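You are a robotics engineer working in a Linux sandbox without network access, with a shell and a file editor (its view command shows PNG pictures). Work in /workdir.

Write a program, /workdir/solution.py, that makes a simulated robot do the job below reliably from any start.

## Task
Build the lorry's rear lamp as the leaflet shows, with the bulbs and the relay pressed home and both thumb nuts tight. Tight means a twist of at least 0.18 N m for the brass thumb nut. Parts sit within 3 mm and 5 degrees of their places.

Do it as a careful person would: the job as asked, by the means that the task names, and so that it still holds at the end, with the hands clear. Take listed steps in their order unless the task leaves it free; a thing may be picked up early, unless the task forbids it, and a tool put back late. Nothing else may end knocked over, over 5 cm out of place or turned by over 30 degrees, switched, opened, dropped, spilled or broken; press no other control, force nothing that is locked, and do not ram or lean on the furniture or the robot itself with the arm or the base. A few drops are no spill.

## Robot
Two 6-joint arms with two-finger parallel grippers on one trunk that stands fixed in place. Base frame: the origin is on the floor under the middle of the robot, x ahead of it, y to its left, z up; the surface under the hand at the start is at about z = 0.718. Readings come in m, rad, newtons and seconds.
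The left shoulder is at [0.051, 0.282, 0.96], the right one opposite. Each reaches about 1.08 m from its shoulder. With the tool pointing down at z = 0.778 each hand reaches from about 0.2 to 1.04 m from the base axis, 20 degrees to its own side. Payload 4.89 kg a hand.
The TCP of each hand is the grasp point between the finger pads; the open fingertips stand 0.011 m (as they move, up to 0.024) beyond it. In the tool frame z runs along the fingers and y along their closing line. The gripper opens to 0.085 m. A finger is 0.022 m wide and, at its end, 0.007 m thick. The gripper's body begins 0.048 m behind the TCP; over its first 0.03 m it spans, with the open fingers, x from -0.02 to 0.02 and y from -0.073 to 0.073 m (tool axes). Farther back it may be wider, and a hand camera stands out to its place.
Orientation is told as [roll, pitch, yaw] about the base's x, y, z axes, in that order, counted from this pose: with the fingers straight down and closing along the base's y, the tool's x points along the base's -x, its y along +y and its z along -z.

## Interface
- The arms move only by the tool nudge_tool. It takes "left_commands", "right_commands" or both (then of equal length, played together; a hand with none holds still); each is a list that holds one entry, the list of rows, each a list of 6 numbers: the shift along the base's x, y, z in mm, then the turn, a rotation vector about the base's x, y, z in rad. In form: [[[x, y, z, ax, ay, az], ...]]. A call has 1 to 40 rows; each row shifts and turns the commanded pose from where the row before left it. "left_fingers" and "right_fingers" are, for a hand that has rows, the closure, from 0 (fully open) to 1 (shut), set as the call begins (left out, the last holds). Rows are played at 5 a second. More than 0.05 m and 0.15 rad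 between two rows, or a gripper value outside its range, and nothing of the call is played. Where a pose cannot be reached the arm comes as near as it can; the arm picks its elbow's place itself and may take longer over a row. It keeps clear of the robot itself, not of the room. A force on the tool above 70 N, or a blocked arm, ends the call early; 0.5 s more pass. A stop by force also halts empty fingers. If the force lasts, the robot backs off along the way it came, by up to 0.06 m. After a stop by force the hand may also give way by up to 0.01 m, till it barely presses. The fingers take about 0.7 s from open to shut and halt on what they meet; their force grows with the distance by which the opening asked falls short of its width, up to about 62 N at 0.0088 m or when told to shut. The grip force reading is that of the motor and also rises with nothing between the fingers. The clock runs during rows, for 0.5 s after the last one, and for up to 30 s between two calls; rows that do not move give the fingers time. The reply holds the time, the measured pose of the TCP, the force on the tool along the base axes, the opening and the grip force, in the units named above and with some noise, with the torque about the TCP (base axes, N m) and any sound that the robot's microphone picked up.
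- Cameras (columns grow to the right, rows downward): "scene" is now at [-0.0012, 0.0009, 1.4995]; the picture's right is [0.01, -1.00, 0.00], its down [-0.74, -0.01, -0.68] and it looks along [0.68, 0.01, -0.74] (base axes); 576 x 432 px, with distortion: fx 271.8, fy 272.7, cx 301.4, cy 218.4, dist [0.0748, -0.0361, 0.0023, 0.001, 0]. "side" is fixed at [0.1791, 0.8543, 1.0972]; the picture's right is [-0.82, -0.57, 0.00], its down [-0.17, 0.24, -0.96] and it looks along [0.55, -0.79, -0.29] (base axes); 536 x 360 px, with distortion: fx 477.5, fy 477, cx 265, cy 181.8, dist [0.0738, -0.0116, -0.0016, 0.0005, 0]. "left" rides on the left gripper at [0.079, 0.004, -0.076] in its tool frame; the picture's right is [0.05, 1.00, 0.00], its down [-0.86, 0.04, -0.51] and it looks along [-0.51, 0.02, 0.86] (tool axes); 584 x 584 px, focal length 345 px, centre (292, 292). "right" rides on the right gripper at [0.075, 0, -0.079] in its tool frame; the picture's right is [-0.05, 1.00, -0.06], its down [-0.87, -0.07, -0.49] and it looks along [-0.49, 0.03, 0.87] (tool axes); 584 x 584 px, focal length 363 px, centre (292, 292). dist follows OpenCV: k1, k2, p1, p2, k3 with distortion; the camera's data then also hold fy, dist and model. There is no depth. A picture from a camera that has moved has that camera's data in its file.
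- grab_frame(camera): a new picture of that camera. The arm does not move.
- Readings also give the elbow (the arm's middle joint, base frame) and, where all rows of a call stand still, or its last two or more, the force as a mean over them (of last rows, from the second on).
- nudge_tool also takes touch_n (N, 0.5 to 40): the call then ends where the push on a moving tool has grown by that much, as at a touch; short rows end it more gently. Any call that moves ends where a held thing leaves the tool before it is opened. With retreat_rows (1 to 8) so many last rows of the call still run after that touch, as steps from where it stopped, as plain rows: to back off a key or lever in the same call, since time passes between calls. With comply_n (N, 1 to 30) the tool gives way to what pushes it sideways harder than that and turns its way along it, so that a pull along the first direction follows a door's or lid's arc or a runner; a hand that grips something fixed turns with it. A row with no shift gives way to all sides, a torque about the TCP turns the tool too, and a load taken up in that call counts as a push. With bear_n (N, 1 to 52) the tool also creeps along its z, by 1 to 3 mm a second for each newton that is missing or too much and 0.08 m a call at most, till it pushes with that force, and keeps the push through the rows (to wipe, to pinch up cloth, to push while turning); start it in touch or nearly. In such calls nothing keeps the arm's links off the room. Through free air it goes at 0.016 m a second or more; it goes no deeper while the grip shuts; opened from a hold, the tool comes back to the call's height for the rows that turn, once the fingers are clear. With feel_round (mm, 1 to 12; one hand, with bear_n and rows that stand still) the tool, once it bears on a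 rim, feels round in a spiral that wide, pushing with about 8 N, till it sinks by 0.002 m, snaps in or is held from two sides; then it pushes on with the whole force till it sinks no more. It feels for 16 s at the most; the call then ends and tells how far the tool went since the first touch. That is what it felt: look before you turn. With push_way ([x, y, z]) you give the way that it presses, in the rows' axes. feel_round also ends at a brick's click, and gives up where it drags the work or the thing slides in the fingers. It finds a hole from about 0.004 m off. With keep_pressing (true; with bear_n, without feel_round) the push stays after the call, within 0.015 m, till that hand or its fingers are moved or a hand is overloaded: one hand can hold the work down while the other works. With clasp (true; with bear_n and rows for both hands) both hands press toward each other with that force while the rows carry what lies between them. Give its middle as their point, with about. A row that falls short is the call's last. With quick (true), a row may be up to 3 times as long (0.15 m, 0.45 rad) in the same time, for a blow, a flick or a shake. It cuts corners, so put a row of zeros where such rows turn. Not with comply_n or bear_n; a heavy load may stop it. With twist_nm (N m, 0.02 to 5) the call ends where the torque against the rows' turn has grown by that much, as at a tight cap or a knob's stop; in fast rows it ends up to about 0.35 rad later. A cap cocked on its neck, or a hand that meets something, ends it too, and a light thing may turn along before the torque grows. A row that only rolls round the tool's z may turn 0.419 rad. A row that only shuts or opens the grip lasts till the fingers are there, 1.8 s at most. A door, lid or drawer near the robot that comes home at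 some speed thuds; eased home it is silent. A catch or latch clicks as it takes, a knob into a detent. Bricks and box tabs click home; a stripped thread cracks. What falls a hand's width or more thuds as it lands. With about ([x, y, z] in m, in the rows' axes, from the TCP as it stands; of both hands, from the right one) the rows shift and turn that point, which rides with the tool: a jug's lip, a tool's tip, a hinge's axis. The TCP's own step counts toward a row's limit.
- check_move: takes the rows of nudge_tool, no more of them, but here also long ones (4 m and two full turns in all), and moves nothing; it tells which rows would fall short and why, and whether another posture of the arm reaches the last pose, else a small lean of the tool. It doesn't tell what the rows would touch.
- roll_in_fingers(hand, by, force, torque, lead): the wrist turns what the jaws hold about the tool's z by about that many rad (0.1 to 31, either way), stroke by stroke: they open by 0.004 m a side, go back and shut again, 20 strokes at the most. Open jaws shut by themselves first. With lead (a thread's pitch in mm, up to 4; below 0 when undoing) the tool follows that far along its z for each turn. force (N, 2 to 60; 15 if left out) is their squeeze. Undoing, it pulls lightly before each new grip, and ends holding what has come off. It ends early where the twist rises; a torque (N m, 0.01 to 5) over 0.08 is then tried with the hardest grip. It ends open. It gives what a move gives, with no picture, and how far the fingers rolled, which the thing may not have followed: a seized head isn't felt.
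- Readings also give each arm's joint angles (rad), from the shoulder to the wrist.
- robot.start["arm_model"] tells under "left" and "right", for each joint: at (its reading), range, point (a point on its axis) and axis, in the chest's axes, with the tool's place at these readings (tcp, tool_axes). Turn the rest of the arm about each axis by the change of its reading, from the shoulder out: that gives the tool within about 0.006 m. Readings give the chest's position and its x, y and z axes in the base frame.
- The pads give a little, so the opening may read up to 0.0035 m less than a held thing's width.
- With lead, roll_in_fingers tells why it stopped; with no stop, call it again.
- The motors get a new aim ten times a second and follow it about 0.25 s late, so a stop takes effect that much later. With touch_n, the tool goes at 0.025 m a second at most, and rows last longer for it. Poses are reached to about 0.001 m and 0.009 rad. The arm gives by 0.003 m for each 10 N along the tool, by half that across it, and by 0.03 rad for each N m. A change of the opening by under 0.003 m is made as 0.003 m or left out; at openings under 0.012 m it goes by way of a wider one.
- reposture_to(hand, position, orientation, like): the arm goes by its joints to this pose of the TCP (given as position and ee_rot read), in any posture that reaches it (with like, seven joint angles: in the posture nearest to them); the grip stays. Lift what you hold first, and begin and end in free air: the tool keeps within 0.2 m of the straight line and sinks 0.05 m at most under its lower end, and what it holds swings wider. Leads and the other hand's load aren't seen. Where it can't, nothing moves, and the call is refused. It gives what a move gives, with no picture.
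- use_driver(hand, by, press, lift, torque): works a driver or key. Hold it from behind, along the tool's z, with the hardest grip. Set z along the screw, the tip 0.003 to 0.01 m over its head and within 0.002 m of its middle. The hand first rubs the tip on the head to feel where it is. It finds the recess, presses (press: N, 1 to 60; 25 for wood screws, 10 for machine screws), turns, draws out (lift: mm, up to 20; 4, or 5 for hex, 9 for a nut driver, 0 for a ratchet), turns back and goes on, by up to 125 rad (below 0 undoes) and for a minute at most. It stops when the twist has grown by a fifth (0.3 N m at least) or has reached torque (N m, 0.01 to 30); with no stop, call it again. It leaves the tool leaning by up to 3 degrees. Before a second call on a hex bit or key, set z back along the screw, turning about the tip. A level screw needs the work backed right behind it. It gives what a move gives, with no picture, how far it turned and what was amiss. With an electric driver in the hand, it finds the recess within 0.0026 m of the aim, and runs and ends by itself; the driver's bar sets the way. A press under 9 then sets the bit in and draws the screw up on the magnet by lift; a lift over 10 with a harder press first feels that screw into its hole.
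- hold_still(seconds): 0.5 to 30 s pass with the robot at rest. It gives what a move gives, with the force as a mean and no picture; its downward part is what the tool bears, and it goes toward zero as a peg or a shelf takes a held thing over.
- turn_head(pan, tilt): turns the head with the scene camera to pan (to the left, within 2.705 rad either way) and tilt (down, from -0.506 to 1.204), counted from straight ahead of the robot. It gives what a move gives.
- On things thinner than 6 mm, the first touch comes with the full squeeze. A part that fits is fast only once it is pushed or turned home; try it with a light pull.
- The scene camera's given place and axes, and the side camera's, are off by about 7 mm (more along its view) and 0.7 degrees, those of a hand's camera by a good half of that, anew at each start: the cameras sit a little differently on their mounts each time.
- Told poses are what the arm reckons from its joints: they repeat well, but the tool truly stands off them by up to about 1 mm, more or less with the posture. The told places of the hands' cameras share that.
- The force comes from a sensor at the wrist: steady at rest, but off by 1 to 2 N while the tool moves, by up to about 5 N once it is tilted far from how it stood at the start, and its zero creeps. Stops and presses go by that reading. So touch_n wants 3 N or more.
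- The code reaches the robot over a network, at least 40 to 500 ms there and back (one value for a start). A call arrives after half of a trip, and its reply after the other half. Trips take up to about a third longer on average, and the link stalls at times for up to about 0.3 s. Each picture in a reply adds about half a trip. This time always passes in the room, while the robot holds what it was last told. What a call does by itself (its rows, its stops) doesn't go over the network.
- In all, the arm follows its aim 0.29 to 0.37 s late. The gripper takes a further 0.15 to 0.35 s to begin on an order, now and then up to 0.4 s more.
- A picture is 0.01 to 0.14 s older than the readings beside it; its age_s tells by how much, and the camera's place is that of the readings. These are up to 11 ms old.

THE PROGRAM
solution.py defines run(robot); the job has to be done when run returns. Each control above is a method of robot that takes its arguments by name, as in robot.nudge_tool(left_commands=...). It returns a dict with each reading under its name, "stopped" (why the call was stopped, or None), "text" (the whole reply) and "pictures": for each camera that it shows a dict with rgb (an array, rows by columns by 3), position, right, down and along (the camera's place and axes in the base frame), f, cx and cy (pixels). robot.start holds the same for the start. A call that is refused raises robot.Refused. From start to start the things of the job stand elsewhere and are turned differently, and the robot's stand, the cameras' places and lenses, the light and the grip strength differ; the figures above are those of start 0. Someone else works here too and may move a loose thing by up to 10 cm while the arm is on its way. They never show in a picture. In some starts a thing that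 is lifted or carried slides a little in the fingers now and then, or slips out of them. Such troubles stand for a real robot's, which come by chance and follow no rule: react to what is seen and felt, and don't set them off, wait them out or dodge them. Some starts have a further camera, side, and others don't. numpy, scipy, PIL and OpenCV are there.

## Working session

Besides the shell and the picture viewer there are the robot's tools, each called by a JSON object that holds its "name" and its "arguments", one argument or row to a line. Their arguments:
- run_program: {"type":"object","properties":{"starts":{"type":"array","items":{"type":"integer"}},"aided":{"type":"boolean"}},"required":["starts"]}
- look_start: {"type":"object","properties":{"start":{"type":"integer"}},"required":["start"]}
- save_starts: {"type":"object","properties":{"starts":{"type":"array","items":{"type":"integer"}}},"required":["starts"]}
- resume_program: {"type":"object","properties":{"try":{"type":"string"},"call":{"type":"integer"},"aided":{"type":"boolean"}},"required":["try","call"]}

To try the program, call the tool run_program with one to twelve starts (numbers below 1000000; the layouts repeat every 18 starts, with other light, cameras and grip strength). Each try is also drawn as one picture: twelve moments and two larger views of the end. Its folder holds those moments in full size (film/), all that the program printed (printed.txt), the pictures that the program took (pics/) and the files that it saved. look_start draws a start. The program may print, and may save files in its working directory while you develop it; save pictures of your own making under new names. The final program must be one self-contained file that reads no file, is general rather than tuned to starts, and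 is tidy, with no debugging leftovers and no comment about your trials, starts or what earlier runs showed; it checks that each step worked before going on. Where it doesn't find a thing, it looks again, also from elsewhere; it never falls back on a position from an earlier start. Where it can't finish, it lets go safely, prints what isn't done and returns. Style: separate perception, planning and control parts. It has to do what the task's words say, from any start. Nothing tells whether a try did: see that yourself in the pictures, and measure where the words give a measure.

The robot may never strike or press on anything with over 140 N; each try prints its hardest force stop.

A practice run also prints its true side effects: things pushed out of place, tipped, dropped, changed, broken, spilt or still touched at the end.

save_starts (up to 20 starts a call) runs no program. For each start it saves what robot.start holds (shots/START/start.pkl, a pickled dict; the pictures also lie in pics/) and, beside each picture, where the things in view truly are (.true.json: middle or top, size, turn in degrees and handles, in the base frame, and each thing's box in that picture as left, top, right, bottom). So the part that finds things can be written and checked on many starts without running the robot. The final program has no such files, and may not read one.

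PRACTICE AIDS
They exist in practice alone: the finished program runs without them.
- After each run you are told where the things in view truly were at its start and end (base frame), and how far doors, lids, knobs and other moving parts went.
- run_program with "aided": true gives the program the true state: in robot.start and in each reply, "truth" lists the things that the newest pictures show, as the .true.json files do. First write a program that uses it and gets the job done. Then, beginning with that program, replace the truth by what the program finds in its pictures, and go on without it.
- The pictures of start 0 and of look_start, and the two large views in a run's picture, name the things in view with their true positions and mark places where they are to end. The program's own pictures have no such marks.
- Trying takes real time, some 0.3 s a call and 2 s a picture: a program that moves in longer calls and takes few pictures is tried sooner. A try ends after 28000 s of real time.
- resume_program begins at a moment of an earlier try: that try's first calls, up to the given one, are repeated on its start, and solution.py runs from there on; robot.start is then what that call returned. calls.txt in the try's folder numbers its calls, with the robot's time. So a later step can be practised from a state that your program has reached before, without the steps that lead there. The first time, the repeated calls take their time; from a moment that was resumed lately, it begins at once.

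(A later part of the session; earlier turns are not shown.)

{"name": "run_program", "arguments": {
  "starts": [0,1,2,3,4,5,6,7,8,9,10,11],
  "aided": true
}}

```text
start 0: the program ran to its end; ended at 483 s after 280 calls; force stops 0; side effects: none; picture: runs/011_start0/film.png
truly, at the start (base frame, m): lamp reflector middle [0.588, 0.426, 0.73], turned -58.0 degrees; amber lamp lens middle [0.709, -0.231, 0.753], turned 52.0 degrees; lamp reflector middle [0.616, 0.201, 0.736], turned -85.0 degrees; red lamp lens middle [0.826, -0.382, 0.749], turned 133.0 degrees; lamp reflector middle [0.844, 0.259, 0.739], turned -158.0 degrees; white lamp lens middle [0.535, -0.123, 0.745], turned 85.0 degrees; chrome lamp bezel middle [0.885, 0.019, 0.741], turned -85.0 degrees; lamp bulb middle [0.739, 0.274, 0.737], turned 150.0 degrees; lamp bulb middle [0.919, 0.302, 0.728], turned -42.0 degrees; lamp bulb middle [0.548, 0.291, 0.728], turned -22.0 degrees; brass thumb nut middle [0.6, 0.041, 0.725], turned -36.0 degrees; brass thumb nut middle [0.831, -0.253, 0.734], turned 45.0 degrees; flasher relay middle [0.957, -0.391, 0.731], turned -53.0 degrees; rear lamp housing middle [0.737, 0.006, 0.747], turned -85.0 degrees; lamp kit board middle [0.788, 0.01, 0.73], turned -85.0 degrees; teal bike shorts middle [0.799, -0.562, 0.751], its own corners (two of the hem, then the upper outer ends) [[0.751, -0.556, 0.719], [0.767, -0.673, 0.719], [0.877, -0.678, 0.723], [0.889, -0.526, 0.721]], the middle of its top edge [0.827, -0.637, 0.719], 19% lying open
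truly, at the end (base frame, m): lamp reflector middle [0.753, 0.083, 0.754], turned -71.0 degrees; amber lamp lens middle [0.709, -0.231, 0.753], turned 52.0 degrees; lamp reflector middle [0.767, -0.068, 0.754], turned -136.0 degrees; red lamp lens middle [0.826, -0.382, 0.749], turned 133.0 degrees; lamp reflector middle [0.759, 0.007, 0.754], turned 146.0 degrees; white lamp lens middle [0.535, -0.123, 0.745], turned 85.0 degrees; chrome lamp bezel middle [0.885, 0.019, 0.741], turned -85.0 degrees; lamp bulb middle [0.76, 0.008, 0.764], turned 158.0 degrees; lamp bulb middle [0.919, 0.302, 0.728], turned -42.0 degrees; lamp bulb middle [0.753, 0.083, 0.764], turned -117.0 degrees; brass thumb nut middle [0.6, 0.041, 0.725], turned -36.0 degrees; brass thumb nut middle [0.831, -0.253, 0.734], turned 45.0 degrees; flasher relay middle [0.957, -0.391, 0.731], turned -53.0 degrees; teal bike shorts middle [0.799, -0.562, 0.751], its own corners (two of the hem, then the upper outer ends) [[0.751, -0.556, 0.719], [0.767, -0.673, 0.719], [0.877, -0.678, 0.723], [0.889, -0.526, 0.721]], the middle of its top edge [0.827, -0.637, 0.719], 19% lying open
Stopped: a bulb did not get to its seat: no grip has room.
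Not done: right bulb, left lens, middle lens, right lens, bezel, left thumb nut, right thumb nut, relay.

start 1: the program ran to its end; ended at 577 s after 340 calls; force stops 0; side effects: none; picture: runs/011_start1/film.png
truly, at the start (base frame, m): lamp reflector middle [0.465, 0.272, 0.732], turned 5.0 degrees; amber lamp lens middle [0.723, -0.404, 0.755], turned -169.0 degrees; lamp reflector middle [0.687, 0.163, 0.741], turned -173.0 degrees; red lamp lens middle [0.959, -0.422, 0.75], turned 152.0 degrees; lamp reflector middle [0.906, 0.194, 0.732], turned -38.0 degrees; white lamp lens middle [0.512, -0.255, 0.746], turned 132.0 degrees; chrome lamp bezel middle [0.858, -0.085, 0.743], turned 104.0 degrees; lamp bulb middle [0.577, -0.157, 0.73], turned -150.0 degrees; lamp bulb middle [0.727, 0.298, 0.73], turned 123.0 degrees; lamp bulb middle [0.697, 0.302, 0.73], turned -144.0 degrees; brass thumb nut middle [0.774, -0.511, 0.727], turned -116.0 degrees; brass thumb nut middle [0.845, -0.567, 0.727], turned -40.0 degrees; flasher relay middle [0.851, -0.284, 0.742], turned -131.0 degrees; rear lamp housing middle [0.703, -0.115, 0.748], turned -84.0 degrees; lamp kit board middle [0.754, -0.109, 0.732], turned -84.0 degrees
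truly, at the end (base frame, m): lamp reflector middle [0.717, -0.037, 0.756], turned -25.0 degrees; amber lamp lens middle [0.723, -0.404, 0.755], turned -169.0 degrees; lamp reflector middle [0.734, -0.186, 0.756], turned 150.0 degrees; red lamp lens middle [0.959, -0.422, 0.75], turned 152.0 degrees; lamp reflector middle [0.725, -0.112, 0.756], turned -64.0 degrees; white lamp lens middle [0.512, -0.255, 0.746], turned 132.0 degrees; chrome lamp bezel middle [0.858, -0.085, 0.743], turned 104.0 degrees; lamp bulb middle [0.719, -0.035, 0.772], turned 57.0 degrees; lamp bulb middle [0.727, 0.298, 0.73], turned 123.0 degrees; lamp bulb middle [0.697, 0.302, 0.73], turned -144.0 degrees; brass thumb nut middle [0.774, -0.511, 0.727], turned -116.0 degrees; brass thumb nut middle [0.845, -0.567, 0.727], turned -40.0 degrees; flasher relay middle [0.851, -0.284, 0.742], turned -131.0 degrees
truly, parts that move: brown carton back wall turns from 90 (shut) to 0 (open) degrees: 178 at the start, 178 to 178 on the way, 178 at the end; brown carton back bottom flap turns from 90 (shut) to 0 (open) degrees: 0 at the start, 0 to 0 on the way, 0 at the end
Stopped: a bulb is not to be found.
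Not done: left bulb, middle bulb, right bulb, left lens, middle lens, right lens, bezel, left thumb nut, right thumb nut, relay.

start 2: the program ran to its end; ended at 900 s after 473 calls; force stops 0; side effects: none; picture: runs/011_start2/film.png
truly, at the start (base frame, m): lamp reflector middle [0.827, 0.376, 0.725], turned 173.0 degrees; amber lamp lens middle [0.849, -0.431, 0.748], turned -146.0 degrees; lamp reflector middle [0.658, 0.092, 0.725], turned -43.0 degrees; red lamp lens middle [0.758, -0.393, 0.748], turned 86.0 degrees; lamp reflector middle [0.964, 0.226, 0.734], turned -171.0 degrees; white lamp lens middle [0.644, -0.295, 0.744], turned -4.0 degrees; chrome lamp bezel middle [0.931, -0.06, 0.736], turned 81.0 degrees; lamp bulb middle [0.872, 0.14, 0.731], turned 119.0 degrees; lamp bulb middle [0.9, 0.263, 0.731], turned -56.0 degrees; lamp bulb middle [0.817, 0.135, 0.731], turned 170.0 degrees; brass thumb nut middle [0.936, -0.258, 0.728], turned -68.0 degrees; brass thumb nut middle [1.015, -0.355, 0.719], turned -147.0 degrees; flasher relay middle [0.822, -0.262, 0.735], turned -127.0 degrees; rear lamp housing middle [0.78, -0.062, 0.742], turned -93.0 degrees
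truly, at the end (base frame, m): lamp reflector middle [0.804, -0.063, 0.749], turned 101.0 degrees; amber lamp lens middle [0.807, 0.016, 0.764], turned -97.0 degrees; lamp reflector middle [0.8, -0.142, 0.749], turned -13.0 degrees; red lamp lens middle [0.803, -0.063, 0.764], turned 135.0 degrees; lamp reflector middle [0.808, 0.016, 0.749], turned 171.0 degrees; white lamp lens middle [0.8, -0.142, 0.764], turned 43.0 degrees; chrome lamp bezel middle [0.803, -0.062, 0.757], turned 87.0 degrees; lamp bulb middle [0.804, -0.063, 0.76], turned 139.0 degrees; lamp bulb middle [0.808, 0.016, 0.76], turned 30.0 degrees; lamp bulb middle [0.801, -0.142, 0.76], turned 158.0 degrees; brass thumb nut middle [0.936, -0.258, 0.728], turned -68.0 degrees; brass thumb nut middle [1.015, -0.355, 0.719], turned -147.0 degrees; flasher relay middle [0.822, -0.262, 0.735], turned -147.0 degrees; teal bike shorts middle [0.769, -0.633, 0.745], its own corners (two of the hem, then the upper outer ends) [[0.722, -0.621, 0.713], [0.723, -0.739, 0.713], [0.831, -0.758, 0.716], [0.863, -0.61, 0.715]], the middle of its top edge [0.787, -0.711, 0.713], 19% lying open
truly, parts that move: brown carton left wall turns from 90 (shut) to 0 (open) degrees: 2 at the start, 2 to 2 on the way, 2 at the end; brown carton left bottom flap turns from 90 (shut) to 0 (open) degrees: 0 at the start, 0 to 0 on the way, 0 at the end
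Stopped: a bezel is not to be found.
Not done: bezel, left thumb nut, right thumb nut, relay.

start 3: the program ran to its end; ended at 686 s after 324 calls; force stops 1, the hardest at 70 N; side effects: none; picture: runs/011_start3/film.png
truly, at the start (base frame, m): lamp reflector middle [0.709, 0.331, 0.727], turned 5.0 degrees; amber lamp lens middle [0.737, -0.388, 0.751], turned 175.0 degrees; lamp reflector middle [0.816, 0.203, 0.736], turned 149.0 degrees; red lamp lens middle [0.585, -0.472, 0.751], turned -80.0 degrees; lamp reflector middle [0.834, 0.332, 0.727], turned 130.0 degrees; white lamp lens middle [0.408, -0.187, 0.742], turned 149.0 degrees; chrome lamp bezel middle [0.847, -0.103, 0.738], turned 77.0 degrees; lamp bulb middle [0.563, 0.025, 0.725], turned -56.0 degrees; lamp bulb middle [0.918, 0.175, 0.728], turned 24.0 degrees; lamp bulb middle [0.655, 0.103, 0.734], turned 72.0 degrees; brass thumb nut middle [0.788, -0.286, 0.731], turned -54.0 degrees; brass thumb nut middle [0.865, -0.33, 0.731], turned 155.0 degrees; flasher relay middle [0.895, -0.47, 0.728], turned 155.0 degrees; rear lamp housing middle [0.686, -0.11, 0.744], turned -93.0 degrees; lamp kit board middle [0.739, -0.113, 0.727], turned -93.0 degrees; teal bike shorts middle [0.669, -0.681, 0.747], its own corners (two of the hem, then the upper outer ends) [[0.622, -0.668, 0.716], [0.622, -0.786, 0.716], [0.73, -0.806, 0.719], [0.763, -0.658, 0.717]], the middle of its top edge [0.686, -0.758, 0.716], 19% lying open
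truly, at the end (base frame, m): lamp reflector middle [0.709, -0.109, 0.752], turned -63.0 degrees; amber lamp lens middle [0.737, -0.388, 0.751], turned 175.0 degrees; lamp reflector middle [0.705, -0.189, 0.752], turned 60.0 degrees; red lamp lens middle [0.585, -0.471, 0.751], turned -80.0 degrees; lamp reflector middle [0.713, -0.03, 0.752], turned 79.0 degrees; white lamp lens middle [0.408, -0.187, 0.742], turned 149.0 degrees; chrome lamp bezel middle [0.847, -0.103, 0.738], turned 77.0 degrees; lamp bulb middle [0.713, -0.03, 0.763], turned -136.0 degrees; lamp bulb middle [0.918, 0.175, 0.728], turned 24.0 degrees; lamp bulb middle [0.699, -0.111, 0.77], turned 89.0 degrees; brass thumb nut middle [0.788, -0.286, 0.731], turned -54.0 degrees; brass thumb nut middle [0.865, -0.33, 0.731], turned 155.0 degrees; flasher relay middle [0.895, -0.47, 0.728], turned 155.0 degrees; teal bike shorts middle [0.669, -0.681, 0.747], its own corners (two of the hem, then the upper outer ends) [[0.622, -0.668, 0.716], [0.622, -0.786, 0.716], [0.73, -0.806, 0.719], [0.763, -0.658, 0.717]], the middle of its top edge [0.686, -0.758, 0.716], 19% lying open
truly, parts that move: brown carton back bottom flap turns from 90 (shut) to 0 (open) degrees: 0 at the start, 0 to 0 on the way, 0 at the end
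Stopped: a bulb did not get to its seat: no grip has room.
Not done: middle bulb, right bulb, left lens, middle lens, right lens, bezel, left thumb nut, right thumb nut, relay.

start 4: the program ran to its end; ended at 1450 s after 638 calls; force stops 0; side effects: none; picture: runs/011_start4/film.png
truly, at the start (base frame, m): lamp reflector middle [0.821, 0.34, 0.738], turned 155.0 degrees; amber lamp lens middle [0.731, -0.199, 0.753], turned -114.0 degrees; lamp reflector middle [0.843, 0.498, 0.729], turned -28.0 degrees; red lamp lens middle [0.857, -0.354, 0.75], turned -16.0 degrees; lamp reflector middle [0.954, 0.434, 0.735], turned -59.0 degrees; white lamp lens middle [0.62, -0.056, 0.744], turned -149.0 degrees; chrome lamp bezel middle [0.917, 0.066, 0.74], turned -93.0 degrees; lamp bulb middle [0.663, 0.464, 0.727], turned 95.0 degrees; lamp bulb middle [0.778, 0.243, 0.736], turned -63.0 degrees; lamp bulb middle [0.716, 0.236, 0.736], turned 15.0 degrees; brass thumb nut middle [1.07, -0.26, 0.724], turned -129.0 degrees; brass thumb nut middle [0.844, -0.183, 0.732], turned -82.0 degrees; flasher relay middle [0.939, -0.355, 0.73], turned -172.0 degrees; rear lamp housing middle [0.775, 0.036, 0.746], turned -86.0 degrees
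truly, at the end (base frame, m): lamp reflector middle [0.795, 0.037, 0.753], turned 12.0 degrees; amber lamp lens middle [0.79, 0.115, 0.768], turned -70.0 degrees; lamp reflector middle [0.79, 0.115, 0.753], turned -67.0 degrees; red lamp lens middle [0.795, 0.036, 0.768], turned 84.0 degrees; lamp reflector middle [0.798, -0.041, 0.753], turned -155.0 degrees; white lamp lens middle [0.799, -0.041, 0.768], turned -109.0 degrees; chrome lamp bezel middle [0.794, 0.036, 0.75], turned -87.0 degrees; lamp bulb middle [0.79, 0.115, 0.764], turned 147.0 degrees; lamp bulb middle [0.798, -0.041, 0.764], turned 156.0 degrees; lamp bulb middle [0.794, 0.037, 0.764], turned -174.0 degrees; brass thumb nut middle [0.787, 0.179, 0.762], turned 21.0 degrees; brass thumb nut middle [0.811, -0.114, 0.766], turned 124.0 degrees; flasher relay middle [0.939, -0.355, 0.73], turned -172.0 degrees
truly, parts that move: brown carton left bottom flap turns from 90 (shut) to 0 (open) degrees: 0 at the start, 0 to 0 on the way, 0 at the end; brown carton back wall turns from 90 (shut) to 0 (open) degrees: 178 at the start, 178 to 178 on the way, 178 at the end
Stopped: a thumb nut is not to be found.
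Not done: right thumb nut, relay.

start 5: the program ran to its end; ended at 447 s after 267 calls; force stops 0; side effects: none; picture: runs/011_start5/film.png
truly, at the start (base frame, m): lamp reflector middle [0.67, 0.367, 0.732], turned 37.0 degrees; amber lamp lens middle [0.809, -0.353, 0.75], turned -140.0 degrees; lamp reflector middle [0.935, 0.221, 0.736], turned -178.0 degrees; red lamp lens middle [0.645, -0.327, 0.75], turned 20.0 degrees; lamp reflector middle [0.779, 0.448, 0.727], turned -95.0 degrees; white lamp lens middle [0.623, -0.209, 0.747], turned -92.0 degrees; chrome lamp bezel middle [0.916, -0.029, 0.738], turned 105.0 degrees; lamp bulb middle [0.696, 0.23, 0.734], turned -176.0 degrees; lamp bulb middle [0.848, 0.178, 0.734], turned -54.0 degrees; lamp bulb middle [0.795, 0.331, 0.734], turned 140.0 degrees; brass thumb nut middle [0.974, -0.348, 0.721], turned -179.0 degrees; brass thumb nut middle [0.903, -0.385, 0.73], turned 134.0 degrees; flasher relay middle [0.888, -0.442, 0.728], turned 43.0 degrees; rear lamp housing middle [0.753, -0.011, 0.744], turned -95.0 degrees; lamp kit board middle [0.806, -0.015, 0.726], turned -95.0 degrees
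truly, at the end (base frame, m): lamp reflector middle [0.77, -0.091, 0.751], turned -22.0 degrees; amber lamp lens middle [0.809, -0.353, 0.75], turned -140.0 degrees; lamp reflector middle [0.783, 0.066, 0.751], turned 138.0 degrees; red lamp lens middle [0.645, -0.327, 0.75], turned 20.0 degrees; lamp reflector middle [0.777, -0.012, 0.751], turned -166.0 degrees; white lamp lens middle [0.623, -0.209, 0.747], turned -92.0 degrees; chrome lamp bezel middle [0.916, -0.029, 0.738], turned 105.0 degrees; lamp bulb middle [0.696, 0.23, 0.734], turned -176.0 degrees; lamp bulb middle [0.848, 0.178, 0.734], turned -54.0 degrees; lamp bulb middle [0.795, 0.063, 0.77], turned 109.0 degrees; brass thumb nut middle [0.974, -0.348, 0.721], turned -179.0 degrees; brass thumb nut middle [0.903, -0.385, 0.73], turned 134.0 degrees; flasher relay middle [0.888, -0.442, 0.728], turned 43.0 degrees; teal bike shorts middle [0.72, -0.581, 0.747], its own corners (two of the hem, then the upper outer ends) [[0.674, -0.567, 0.715], [0.67, -0.685, 0.715], [0.777, -0.708, 0.719], [0.815, -0.561, 0.717]], the middle of its top edge [0.735, -0.659, 0.715], 19% lying open
Stopped: a bulb is not to be found.
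Not done: left bulb, middle bulb, right bulb, left lens, middle lens, right lens, bezel, left thumb nut, right thumb nut, relay.

start 6: the program ran to its end; ended at 2141 s after 859 calls; force stops 0; side effects: none; picture: runs/011_start6/film.png
truly, at the start (base frame, m): lamp reflector middle [0.408, 0.238, 0.728], turned -95.0 degrees; amber lamp lens middle [0.649, -0.099, 0.751], turned -114.0 degrees; lamp reflector middle [0.852, 0.562, 0.728], turned -103.0 degrees; red lamp lens middle [0.926, -0.158, 0.742], turned -73.0 degrees; lamp reflector middle [0.821, 0.341, 0.736], turned 138.0 degrees; white lamp lens middle [0.635, -0.192, 0.751], turned -179.0 degrees; chrome lamp bezel middle [0.798, 0.158, 0.738], turned 105.0 degrees; lamp bulb middle [0.904, 0.387, 0.726], turned -147.0 degrees; lamp bulb middle [0.534, 0.43, 0.726], turned -142.0 degrees; lamp bulb middle [0.662, 0.5, 0.734], turned -159.0 degrees; brass thumb nut middle [0.776, -0.093, 0.731], turned 130.0 degrees; brass thumb nut middle [0.715, -0.13, 0.731], turned 5.0 degrees; flasher relay middle [0.836, -0.245, 0.729], turned -149.0 degrees; rear lamp housing middle [0.658, 0.154, 0.744], turned -91.0 degrees; lamp kit board middle [0.71, 0.153, 0.727], turned -91.0 degrees; teal bike shorts middle [0.66, -0.417, 0.748], its own corners (two of the hem, then the upper outer ends) [[0.613, -0.406, 0.717], [0.616, -0.524, 0.717], [0.725, -0.54, 0.72], [0.753, -0.391, 0.718]], the middle of its top edge [0.68, -0.494, 0.717], 19% lying open
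truly, at the end (base frame, m): lamp reflector middle [0.679, 0.227, 0.752], turned -135.0 degrees; amber lamp lens middle [0.679, 0.228, 0.766], turned -102.0 degrees; lamp reflector middle [0.667, 0.076, 0.752], turned 136.0 degrees; red lamp lens middle [0.673, 0.152, 0.766], turned -90.0 degrees; lamp reflector middle [0.673, 0.151, 0.752], turned 86.0 degrees; white lamp lens middle [0.667, 0.077, 0.766], turned -143.0 degrees; chrome lamp bezel middle [0.673, 0.152, 0.748], turned 85.0 degrees; lamp bulb middle [0.673, 0.152, 0.762], turned 127.0 degrees; lamp bulb middle [0.667, 0.076, 0.762], turned -170.0 degrees; lamp bulb middle [0.679, 0.228, 0.762], turned 37.0 degrees; brass thumb nut middle [0.661, 0.014, 0.76], turned 58.0 degrees; brass thumb nut middle [0.684, 0.29, 0.76], turned -61.0 degrees; flasher relay middle [0.459, 0.104, 0.735], turned -91.0 degrees; teal bike shorts middle [0.66, -0.417, 0.748], its own corners (two of the hem, then the upper outer ends) [[0.613, -0.406, 0.717], [0.616, -0.524, 0.717], [0.725, -0.54, 0.72], [0.753, -0.391, 0.718]], the middle of its top edge [0.68, -0.494, 0.717], 19% lying open; folded orange bike shorts middle [0.487, -0.739, 0.739], turned 0.0 degrees; folded black bike shorts middle [0.49, -0.758, 0.723], turned -2.0 degrees
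truly, parts that move: brown carton back bottom flap turns from 90 (shut) to 0 (open) degrees: 0 at the start, 0 to 0 on the way, 0 at the end; brown carton back wall turns from 90 (shut) to 0 (open) degrees: 178 at the start, 178 to 178 on the way, 178 at the end
Stopped: a relay did not get to its seat: it would not go in.
Not done: relay.

start 7: the program ran to its end; ended at 891 s after 444 calls; force stops 0; side effects: none; picture: runs/011_start7/film.png
truly, at the start (base frame, m): lamp reflector middle [0.665, 0.425, 0.73], turned 94.0 degrees; amber lamp lens middle [0.627, -0.394, 0.752], turned 62.0 degrees; lamp reflector middle [0.529, 0.196, 0.73], turned 144.0 degrees; red lamp lens middle [0.779, -0.408, 0.751], turned -81.0 degrees; lamp reflector middle [0.756, 0.444, 0.73], turned -140.0 degrees; white lamp lens middle [0.608, -0.216, 0.754], turned 11.0 degrees; chrome lamp bezel middle [0.846, -0.019, 0.741], turned 109.0 degrees; lamp bulb middle [0.8, 0.303, 0.737], turned -7.0 degrees; lamp bulb middle [0.662, 0.189, 0.737], turned 176.0 degrees; lamp bulb middle [0.882, 0.407, 0.728], turned -39.0 degrees; brass thumb nut middle [0.963, -0.405, 0.725], turned -9.0 degrees; brass thumb nut middle [0.852, -0.183, 0.734], turned -159.0 degrees; flasher relay middle [0.924, -0.267, 0.731], turned 120.0 degrees; rear lamp housing middle [0.691, -0.001, 0.747], turned -92.0 degrees; lamp kit board middle [0.744, -0.002, 0.73], turned -92.0 degrees; teal bike shorts middle [0.686, -0.572, 0.75], its own corners (two of the hem, then the upper outer ends) [[0.639, -0.56, 0.719], [0.641, -0.678, 0.719], [0.75, -0.696, 0.722], [0.78, -0.547, 0.72]], the middle of its top edge [0.705, -0.649, 0.719], 19% lying open
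truly, at the end (base frame, m): lamp reflector middle [0.713, -0.081, 0.755], turned 20.0 degrees; amber lamp lens middle [0.628, -0.395, 0.752], turned 62.0 degrees; lamp reflector middle [0.717, 0.078, 0.755], turned 68.0 degrees; red lamp lens middle [0.779, -0.409, 0.751], turned -81.0 degrees; lamp reflector middle [0.715, -0.002, 0.755], turned 153.0 degrees; white lamp lens middle [0.608, -0.216, 0.754], turned 11.0 degrees; chrome lamp bezel middle [0.846, -0.019, 0.741], turned 109.0 degrees; lamp bulb middle [0.717, 0.078, 0.766], turned -123.0 degrees; lamp bulb middle [0.724, -0.005, 0.772], turned -116.0 degrees; lamp bulb middle [0.882, 0.407, 0.728], turned -39.0 degrees; brass thumb nut middle [0.963, -0.405, 0.725], turned -9.0 degrees; brass thumb nut middle [0.853, -0.183, 0.734], turned -159.0 degrees; flasher relay middle [0.924, -0.267, 0.731], turned 120.0 degrees; teal bike shorts middle [0.686, -0.572, 0.75], its own corners (two of the hem, then the upper outer ends) [[0.639, -0.56, 0.719], [0.641, -0.678, 0.719], [0.75, -0.696, 0.722], [0.78, -0.547, 0.72]], the middle of its top edge [0.705, -0.649, 0.719], 19% lying open
truly, parts that move: brown carton back bottom flap turns from 90 (shut) to 0 (open) degrees: 0 at the start, 0 to 0 on the way, 0 at the end
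Stopped: a bulb is not fast: it did not stand in its socket.
Not done: middle bulb, right bulb, left lens, middle lens, right lens, bezel, left thumb nut, right thumb nut, relay.

start 8: the program ran to its end; ended at 2223 s after 953 calls; force stops 0; side effects: lamp leaflet on the floor; picture: runs/011_start8/film.png
truly, at the start (base frame, m): lamp reflector middle [0.832, 0.185, 0.735], turned 142.0 degrees; amber lamp lens middle [0.476, -0.484, 0.741], turned -131.0 degrees; lamp reflector middle [0.94, 0.125, 0.735], turned 61.0 degrees; red lamp lens middle [0.638, -0.327, 0.749], turned 22.0 degrees; lamp reflector middle [0.69, 0.12, 0.735], turned -18.0 degrees; white lamp lens middle [0.74, -0.498, 0.749], turned 10.0 degrees; chrome lamp bezel middle [0.886, -0.148, 0.737], turned -97.0 degrees; lamp bulb middle [0.834, 0.299, 0.725], turned 0.0 degrees; lamp bulb middle [0.669, 0.179, 0.727], turned 147.0 degrees; lamp bulb middle [0.634, -0.068, 0.725], turned -43.0 degrees; brass thumb nut middle [0.885, -0.517, 0.73], turned -115.0 degrees; brass thumb nut middle [0.803, -0.355, 0.73], turned 166.0 degrees; flasher relay middle [0.812, -0.403, 0.736], turned 128.0 degrees; rear lamp housing middle [0.738, -0.13, 0.743], turned -97.0 degrees; lamp kit board middle [0.789, -0.136, 0.726], turned -97.0 degrees; teal bike shorts middle [0.682, -0.698, 0.747], its own corners (two of the hem, then the upper outer ends) [[0.636, -0.682, 0.715], [0.627, -0.8, 0.715], [0.734, -0.827, 0.719], [0.777, -0.682, 0.717]], the middle of its top edge [0.694, -0.777, 0.716], 19% lying open
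truly, at the end (base frame, m): lamp reflector middle [0.841, -0.351, 0.742], turned 125.0 degrees; amber lamp lens middle [0.841, -0.351, 0.756], turned -54.0 degrees; lamp reflector middle [0.853, -0.426, 0.742], turned 120.0 degrees; red lamp lens middle [0.854, -0.426, 0.756], turned 98.0 degrees; lamp reflector middle [0.865, -0.502, 0.742], turned 89.0 degrees; white lamp lens middle [0.866, -0.501, 0.756], turned 111.0 degrees; chrome lamp bezel middle [0.853, -0.427, 0.738], turned -81.0 degrees; lamp bulb middle [0.84, -0.351, 0.752], turned -21.0 degrees; lamp bulb middle [0.865, -0.501, 0.752], turned -166.0 degrees; lamp bulb middle [0.853, -0.426, 0.752], turned -51.0 degrees; brass thumb nut middle [0.83, -0.289, 0.75], turned 46.0 degrees; brass thumb nut middle [0.875, -0.563, 0.75], turned -21.0 degrees; flasher relay middle [0.535, -0.158, 0.734], turned -97.0 degrees; teal bike shorts middle [0.682, -0.698, 0.747], its own corners (two of the hem, then the upper outer ends) [[0.636, -0.682, 0.715], [0.627, -0.8, 0.715], [0.734, -0.827, 0.719], [0.777, -0.682, 0.717]], the middle of its top edge [0.694, -0.777, 0.716], 19% lying open
truly, parts that move: brown carton left bottom flap turns from 90 (shut) to 0 (open) degrees: 0 at the start, 0 to 0 on the way, 0 at the end; brown carton back bottom flap turns from 90 (shut) to 0 (open) degrees: 0 at the start, 0 to 0 on the way, 0 at the end; brown carton front bottom flap turns from 90 (shut) to 0 (open) degrees: 0 at the start, 0 to 0 on the way, 0 at the end
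Stopped: a relay did not get to its seat: it would not go in.
Not done: relay.

start 9: the program ran to its end; ended at 1356 s after 561 calls; force stops 0; side effects: none; picture: runs/011_start9/film.png
truly, at the start (base frame, m): lamp reflector middle [0.609, 0.426, 0.739], turned -22.0 degrees; amber lamp lens middle [0.74, -0.121, 0.754], turned -124.0 degrees; lamp reflector middle [0.563, 0.246, 0.736], turned 100.0 degrees; red lamp lens middle [0.773, -0.281, 0.754], turned 4.0 degrees; lamp reflector middle [0.792, 0.447, 0.739], turned -58.0 degrees; white lamp lens middle [0.628, -0.151, 0.754], turned -16.0 degrees; chrome lamp bezel middle [0.856, 0.123, 0.741], turned 89.0 degrees; lamp bulb middle [0.745, 0.342, 0.752], turned -78.0 degrees; lamp bulb middle [0.661, 0.53, 0.728], turned 80.0 degrees; lamp bulb middle [0.804, 0.327, 0.737], turned -147.0 degrees; brass thumb nut middle [1.069, -0.205, 0.725], turned -57.0 degrees; brass thumb nut middle [0.864, -0.106, 0.734], turned 116.0 degrees; flasher relay middle [0.902, -0.199, 0.74], turned -118.0 degrees; rear lamp housing middle [0.692, 0.085, 0.747], turned -83.0 degrees; lamp kit board middle [0.745, 0.092, 0.73], turned -83.0 degrees; teal bike shorts middle [0.776, -0.48, 0.75], its own corners (two of the hem, then the upper outer ends) [[0.727, -0.475, 0.719], [0.747, -0.592, 0.719], [0.857, -0.592, 0.722], [0.864, -0.441, 0.72]], the middle of its top edge [0.806, -0.553, 0.719], 19% lying open
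truly, at the end (base frame, m): lamp reflector middle [0.713, 0.086, 0.755], turned -75.0 degrees; amber lamp lens middle [0.704, 0.165, 0.77], turned -126.0 degrees; lamp reflector middle [0.723, 0.009, 0.755], turned 60.0 degrees; red lamp lens middle [0.714, 0.086, 0.77], turned 66.0 degrees; lamp reflector middle [0.703, 0.165, 0.755], turned -100.0 degrees; white lamp lens middle [0.723, 0.009, 0.77], turned 27.0 degrees; chrome lamp bezel middle [0.713, 0.086, 0.751], turned -83.0 degrees; lamp bulb middle [0.723, 0.008, 0.766], turned -65.0 degrees; lamp bulb middle [0.704, 0.166, 0.766], turned 34.0 degrees; lamp bulb middle [0.713, 0.087, 0.766], turned 155.0 degrees; brass thumb nut middle [0.696, 0.23, 0.763], turned -100.0 degrees; brass thumb nut middle [0.731, -0.056, 0.763], turned -170.0 degrees; flasher relay middle [0.654, 0.04, 0.761], turned -84.0 degrees; teal bike shorts middle [0.776, -0.48, 0.75], its own corners (two of the hem, then the upper outer ends) [[0.727, -0.475, 0.719], [0.747, -0.592, 0.719], [0.857, -0.592, 0.722], [0.864, -0.441, 0.72]], the middle of its top edge [0.806, -0.553, 0.719], 19% lying open
truly, parts that move: brown carton back bottom flap turns from 90 (shut) to 0 (open) degrees: 0 at the start, 0 to 0 on the way, 0 at the end; brown carton back wall turns from 90 (shut) to 0 (open) degrees: 178 at the start, 178 to 178 on the way, 178 at the end
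The lamp is built.

start 10: the program ran to its end; ended at 2228 s after 910 calls; force stops 0; side effects: lamp leaflet on the floor; picture: runs/011_start10/film.png
truly, at the start (base frame, m): lamp reflector middle [0.837, 0.418, 0.727], turned 87.0 degrees; amber lamp lens middle [0.838, -0.223, 0.75], turned 66.0 degrees; lamp reflector middle [0.665, 0.27, 0.735], turned -34.0 degrees; red lamp lens middle [0.652, -0.34, 0.75], turned -177.0 degrees; lamp reflector middle [0.904, 0.36, 0.735], turned -77.0 degrees; white lamp lens middle [0.587, -0.171, 0.746], turned -74.0 degrees; chrome lamp bezel middle [0.861, -0.021, 0.737], turned -76.0 degrees; lamp bulb middle [0.853, 0.279, 0.733], turned 104.0 degrees; lamp bulb middle [0.747, 0.348, 0.733], turned 72.0 degrees; lamp bulb middle [0.915, 0.232, 0.733], turned -27.0 degrees; brass thumb nut middle [0.783, -0.38, 0.73], turned -143.0 degrees; brass thumb nut middle [1.001, -0.34, 0.721], turned 61.0 degrees; flasher relay middle [0.754, -0.204, 0.736], turned 133.0 degrees; rear lamp housing middle [0.719, -0.012, 0.743], turned -93.0 degrees; lamp kit board middle [0.772, -0.015, 0.726], turned -93.0 degrees; teal bike shorts middle [0.7, -0.583, 0.747], its own corners (two of the hem, then the upper outer ends) [[0.653, -0.57, 0.715], [0.652, -0.688, 0.715], [0.76, -0.708, 0.718], [0.795, -0.561, 0.717]], the middle of its top edge [0.717, -0.661, 0.715], 19% lying open
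truly, at the end (base frame, m): lamp reflector middle [0.844, -0.31, 0.742], turned 35.0 degrees; amber lamp lens middle [0.455, 0.084, 0.741], turned 77.0 degrees; lamp reflector middle [0.861, -0.387, 0.742], turned -15.0 degrees; red lamp lens middle [0.845, -0.31, 0.757], turned -97.0 degrees; lamp reflector middle [0.827, -0.233, 0.742], turned -101.0 degrees; white lamp lens middle [0.862, -0.388, 0.757], turned 30.0 degrees; chrome lamp bezel middle [0.844, -0.311, 0.738], turned -77.0 degrees; lamp bulb middle [0.861, -0.387, 0.753], turned 165.0 degrees; lamp bulb middle [0.826, -0.233, 0.753], turned 167.0 degrees; lamp bulb middle [0.843, -0.31, 0.753], turned 158.0 degrees; brass thumb nut middle [0.875, -0.45, 0.751], turned 175.0 degrees; brass thumb nut middle [0.812, -0.17, 0.751], turned 52.0 degrees; flasher relay middle [0.51, -0.054, 0.734], turned -3.0 degrees; teal bike shorts middle [0.7, -0.583, 0.747], its own corners (two of the hem, then the upper outer ends) [[0.653, -0.57, 0.715], [0.652, -0.688, 0.715], [0.76, -0.708, 0.718], [0.795, -0.561, 0.717]], the middle of its top edge [0.717, -0.661, 0.715], 19% lying open
truly, parts that move: brown carton back wall turns from 90 (shut) to 0 (open) degrees: 178 at the start, 178 to 178 on the way, 178 at the end; brown carton back bottom flap turns from 90 (shut) to 0 (open) degrees: 0 at the start, 0 to 0 on the way, 0 at the end
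Stopped: a relay did not get to its seat: it would not go in.
Not done: relay.

start 11: the program ran to its end; ended at 1243 s after 546 calls; force stops 0; side effects: none; picture: runs/011_start11/film.png
truly, at the start (base frame, m): lamp reflector middle [0.655, 0.136, 0.729], turned -16.0 degrees; amber lamp lens middle [0.779, -0.413, 0.752], turned -83.0 degrees; lamp reflector middle [0.842, 0.24, 0.738], turned -27.0 degrees; red lamp lens middle [0.962, -0.391, 0.748], turned -153.0 degrees; lamp reflector middle [1.042, 0.195, 0.729], turned 167.0 degrees; white lamp lens middle [0.634, -0.208, 0.743], turned 107.0 degrees; chrome lamp bezel middle [0.943, -0.089, 0.739], turned -105.0 degrees; lamp bulb middle [0.866, 0.357, 0.727], turned -3.0 degrees; lamp bulb middle [0.799, 0.368, 0.727], turned 52.0 degrees; lamp bulb middle [0.878, 0.13, 0.736], turned -39.0 degrees; brass thumb nut middle [0.909, -0.315, 0.732], turned -80.0 degrees; brass thumb nut middle [0.823, -0.35, 0.732], turned -150.0 degrees; flasher relay middle [0.853, -0.414, 0.739], turned -120.0 degrees; teal bike shorts middle [0.739, -0.625, 0.75], its own corners (two of the hem, then the upper outer ends) [[0.692, -0.61, 0.718], [0.686, -0.728, 0.718], [0.793, -0.753, 0.721], [0.834, -0.607, 0.72]], the middle of its top edge [0.752, -0.703, 0.718], 19% lying open; rear lamp housing middle [0.786, -0.056, 0.745], turned -96.0 degrees
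truly, at the end (base frame, m): lamp reflector middle [0.805, -0.057, 0.753], turned -73.0 degrees; amber lamp lens middle [0.811, 0.016, 0.767], turned -34.0 degrees; lamp reflector middle [0.811, 0.017, 0.753], turned -147.0 degrees; red lamp lens middle [0.804, -0.058, 0.767], turned -96.0 degrees; lamp reflector middle [0.798, -0.132, 0.753], turned 120.0 degrees; white lamp lens middle [0.798, -0.132, 0.767], turned 156.0 degrees; chrome lamp bezel middle [0.804, -0.058, 0.749], turned -95.0 degrees; lamp bulb middle [0.804, -0.058, 0.763], turned 147.0 degrees; lamp bulb middle [0.811, 0.017, 0.763], turned 23.0 degrees; lamp bulb middle [0.798, -0.132, 0.763], turned 130.0 degrees; brass thumb nut middle [0.816, 0.078, 0.76], turned -28.0 degrees; brass thumb nut middle [0.793, -0.194, 0.76], turned -71.0 degrees; flasher relay middle [0.74, -0.09, 0.757], turned -94.0 degrees; teal bike shorts middle [0.739, -0.625, 0.75], its own corners (two of the hem, then the upper outer ends) [[0.692, -0.61, 0.718], [0.686, -0.728, 0.718], [0.793, -0.753, 0.721], [0.834, -0.607, 0.72]], the middle of its top edge [0.752, -0.703, 0.718], 19% lying open
truly, parts that move: brown carton left bottom flap turns from 90 (shut) to 0 (open) degrees: 0 at the start, 0 to 0 on the way, 0 at the end
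The lamp is built.
```

```bash
cd /workdir && ls && wc -l src/*.py dev/*.py && ls runs | tail -20
```

```text
__pycache__
dev
dump.py
pics
runs
shots
solution.py
src
start0
    99 src/a_head.py
   282 src/b_shapes.py
   197 src/c_edges.py
   170 src/d_site.py
   217 src/e_parts.py
   110 src/g_reach.py
   142 src/h_plans.py
   125 src/k_control.py
   121 src/m_scout.py
   180 src/n_fitter.py
    49 src/z_job.py
    52 dev/base.py
    67 dev/cal0.py
    30 dev/e1.py
    21 dev/e2.py
    40 dev/e3.py
    30 dev/e4.py
    39 dev/e5.py
    69 dev/e6.py
    32 dev/e7.py
    41 dev/fake.py
    19 dev/lay.py
    67 dev/lib.py
    27 dev/logger.py
    27 dev/m1.py
    57 dev/m2.py
    31 dev/m3.py
    15 dev/m4.py
    12 dev/mkcal.py
     7 dev/mkds.py
    16 dev/mont.py
     7 dev/sh.py
    15 dev/t1.py
    15 dev/t10.py
    32 dev/t11.py
    16 dev/t12.py
    15 dev/t2.py
     9 dev/t3.py
     8 dev/t4.py
     8 dev/t5.py
    23 dev/t6.py
     8 dev/t7.py
    16 dev/t8.py
    29 dev/t9.py
    58 dev/trace.py
    42 dev/x.py
  2692 total
007_start0
008_start0
010_start1
010_start2
010_start3
010_start4
010_start5
010_start6
011_start0
011_start1
011_start10
011_start11
011_start2
011_start3
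011_start4
011_start5
011_start6
011_start7
011_start8
011_start9
```

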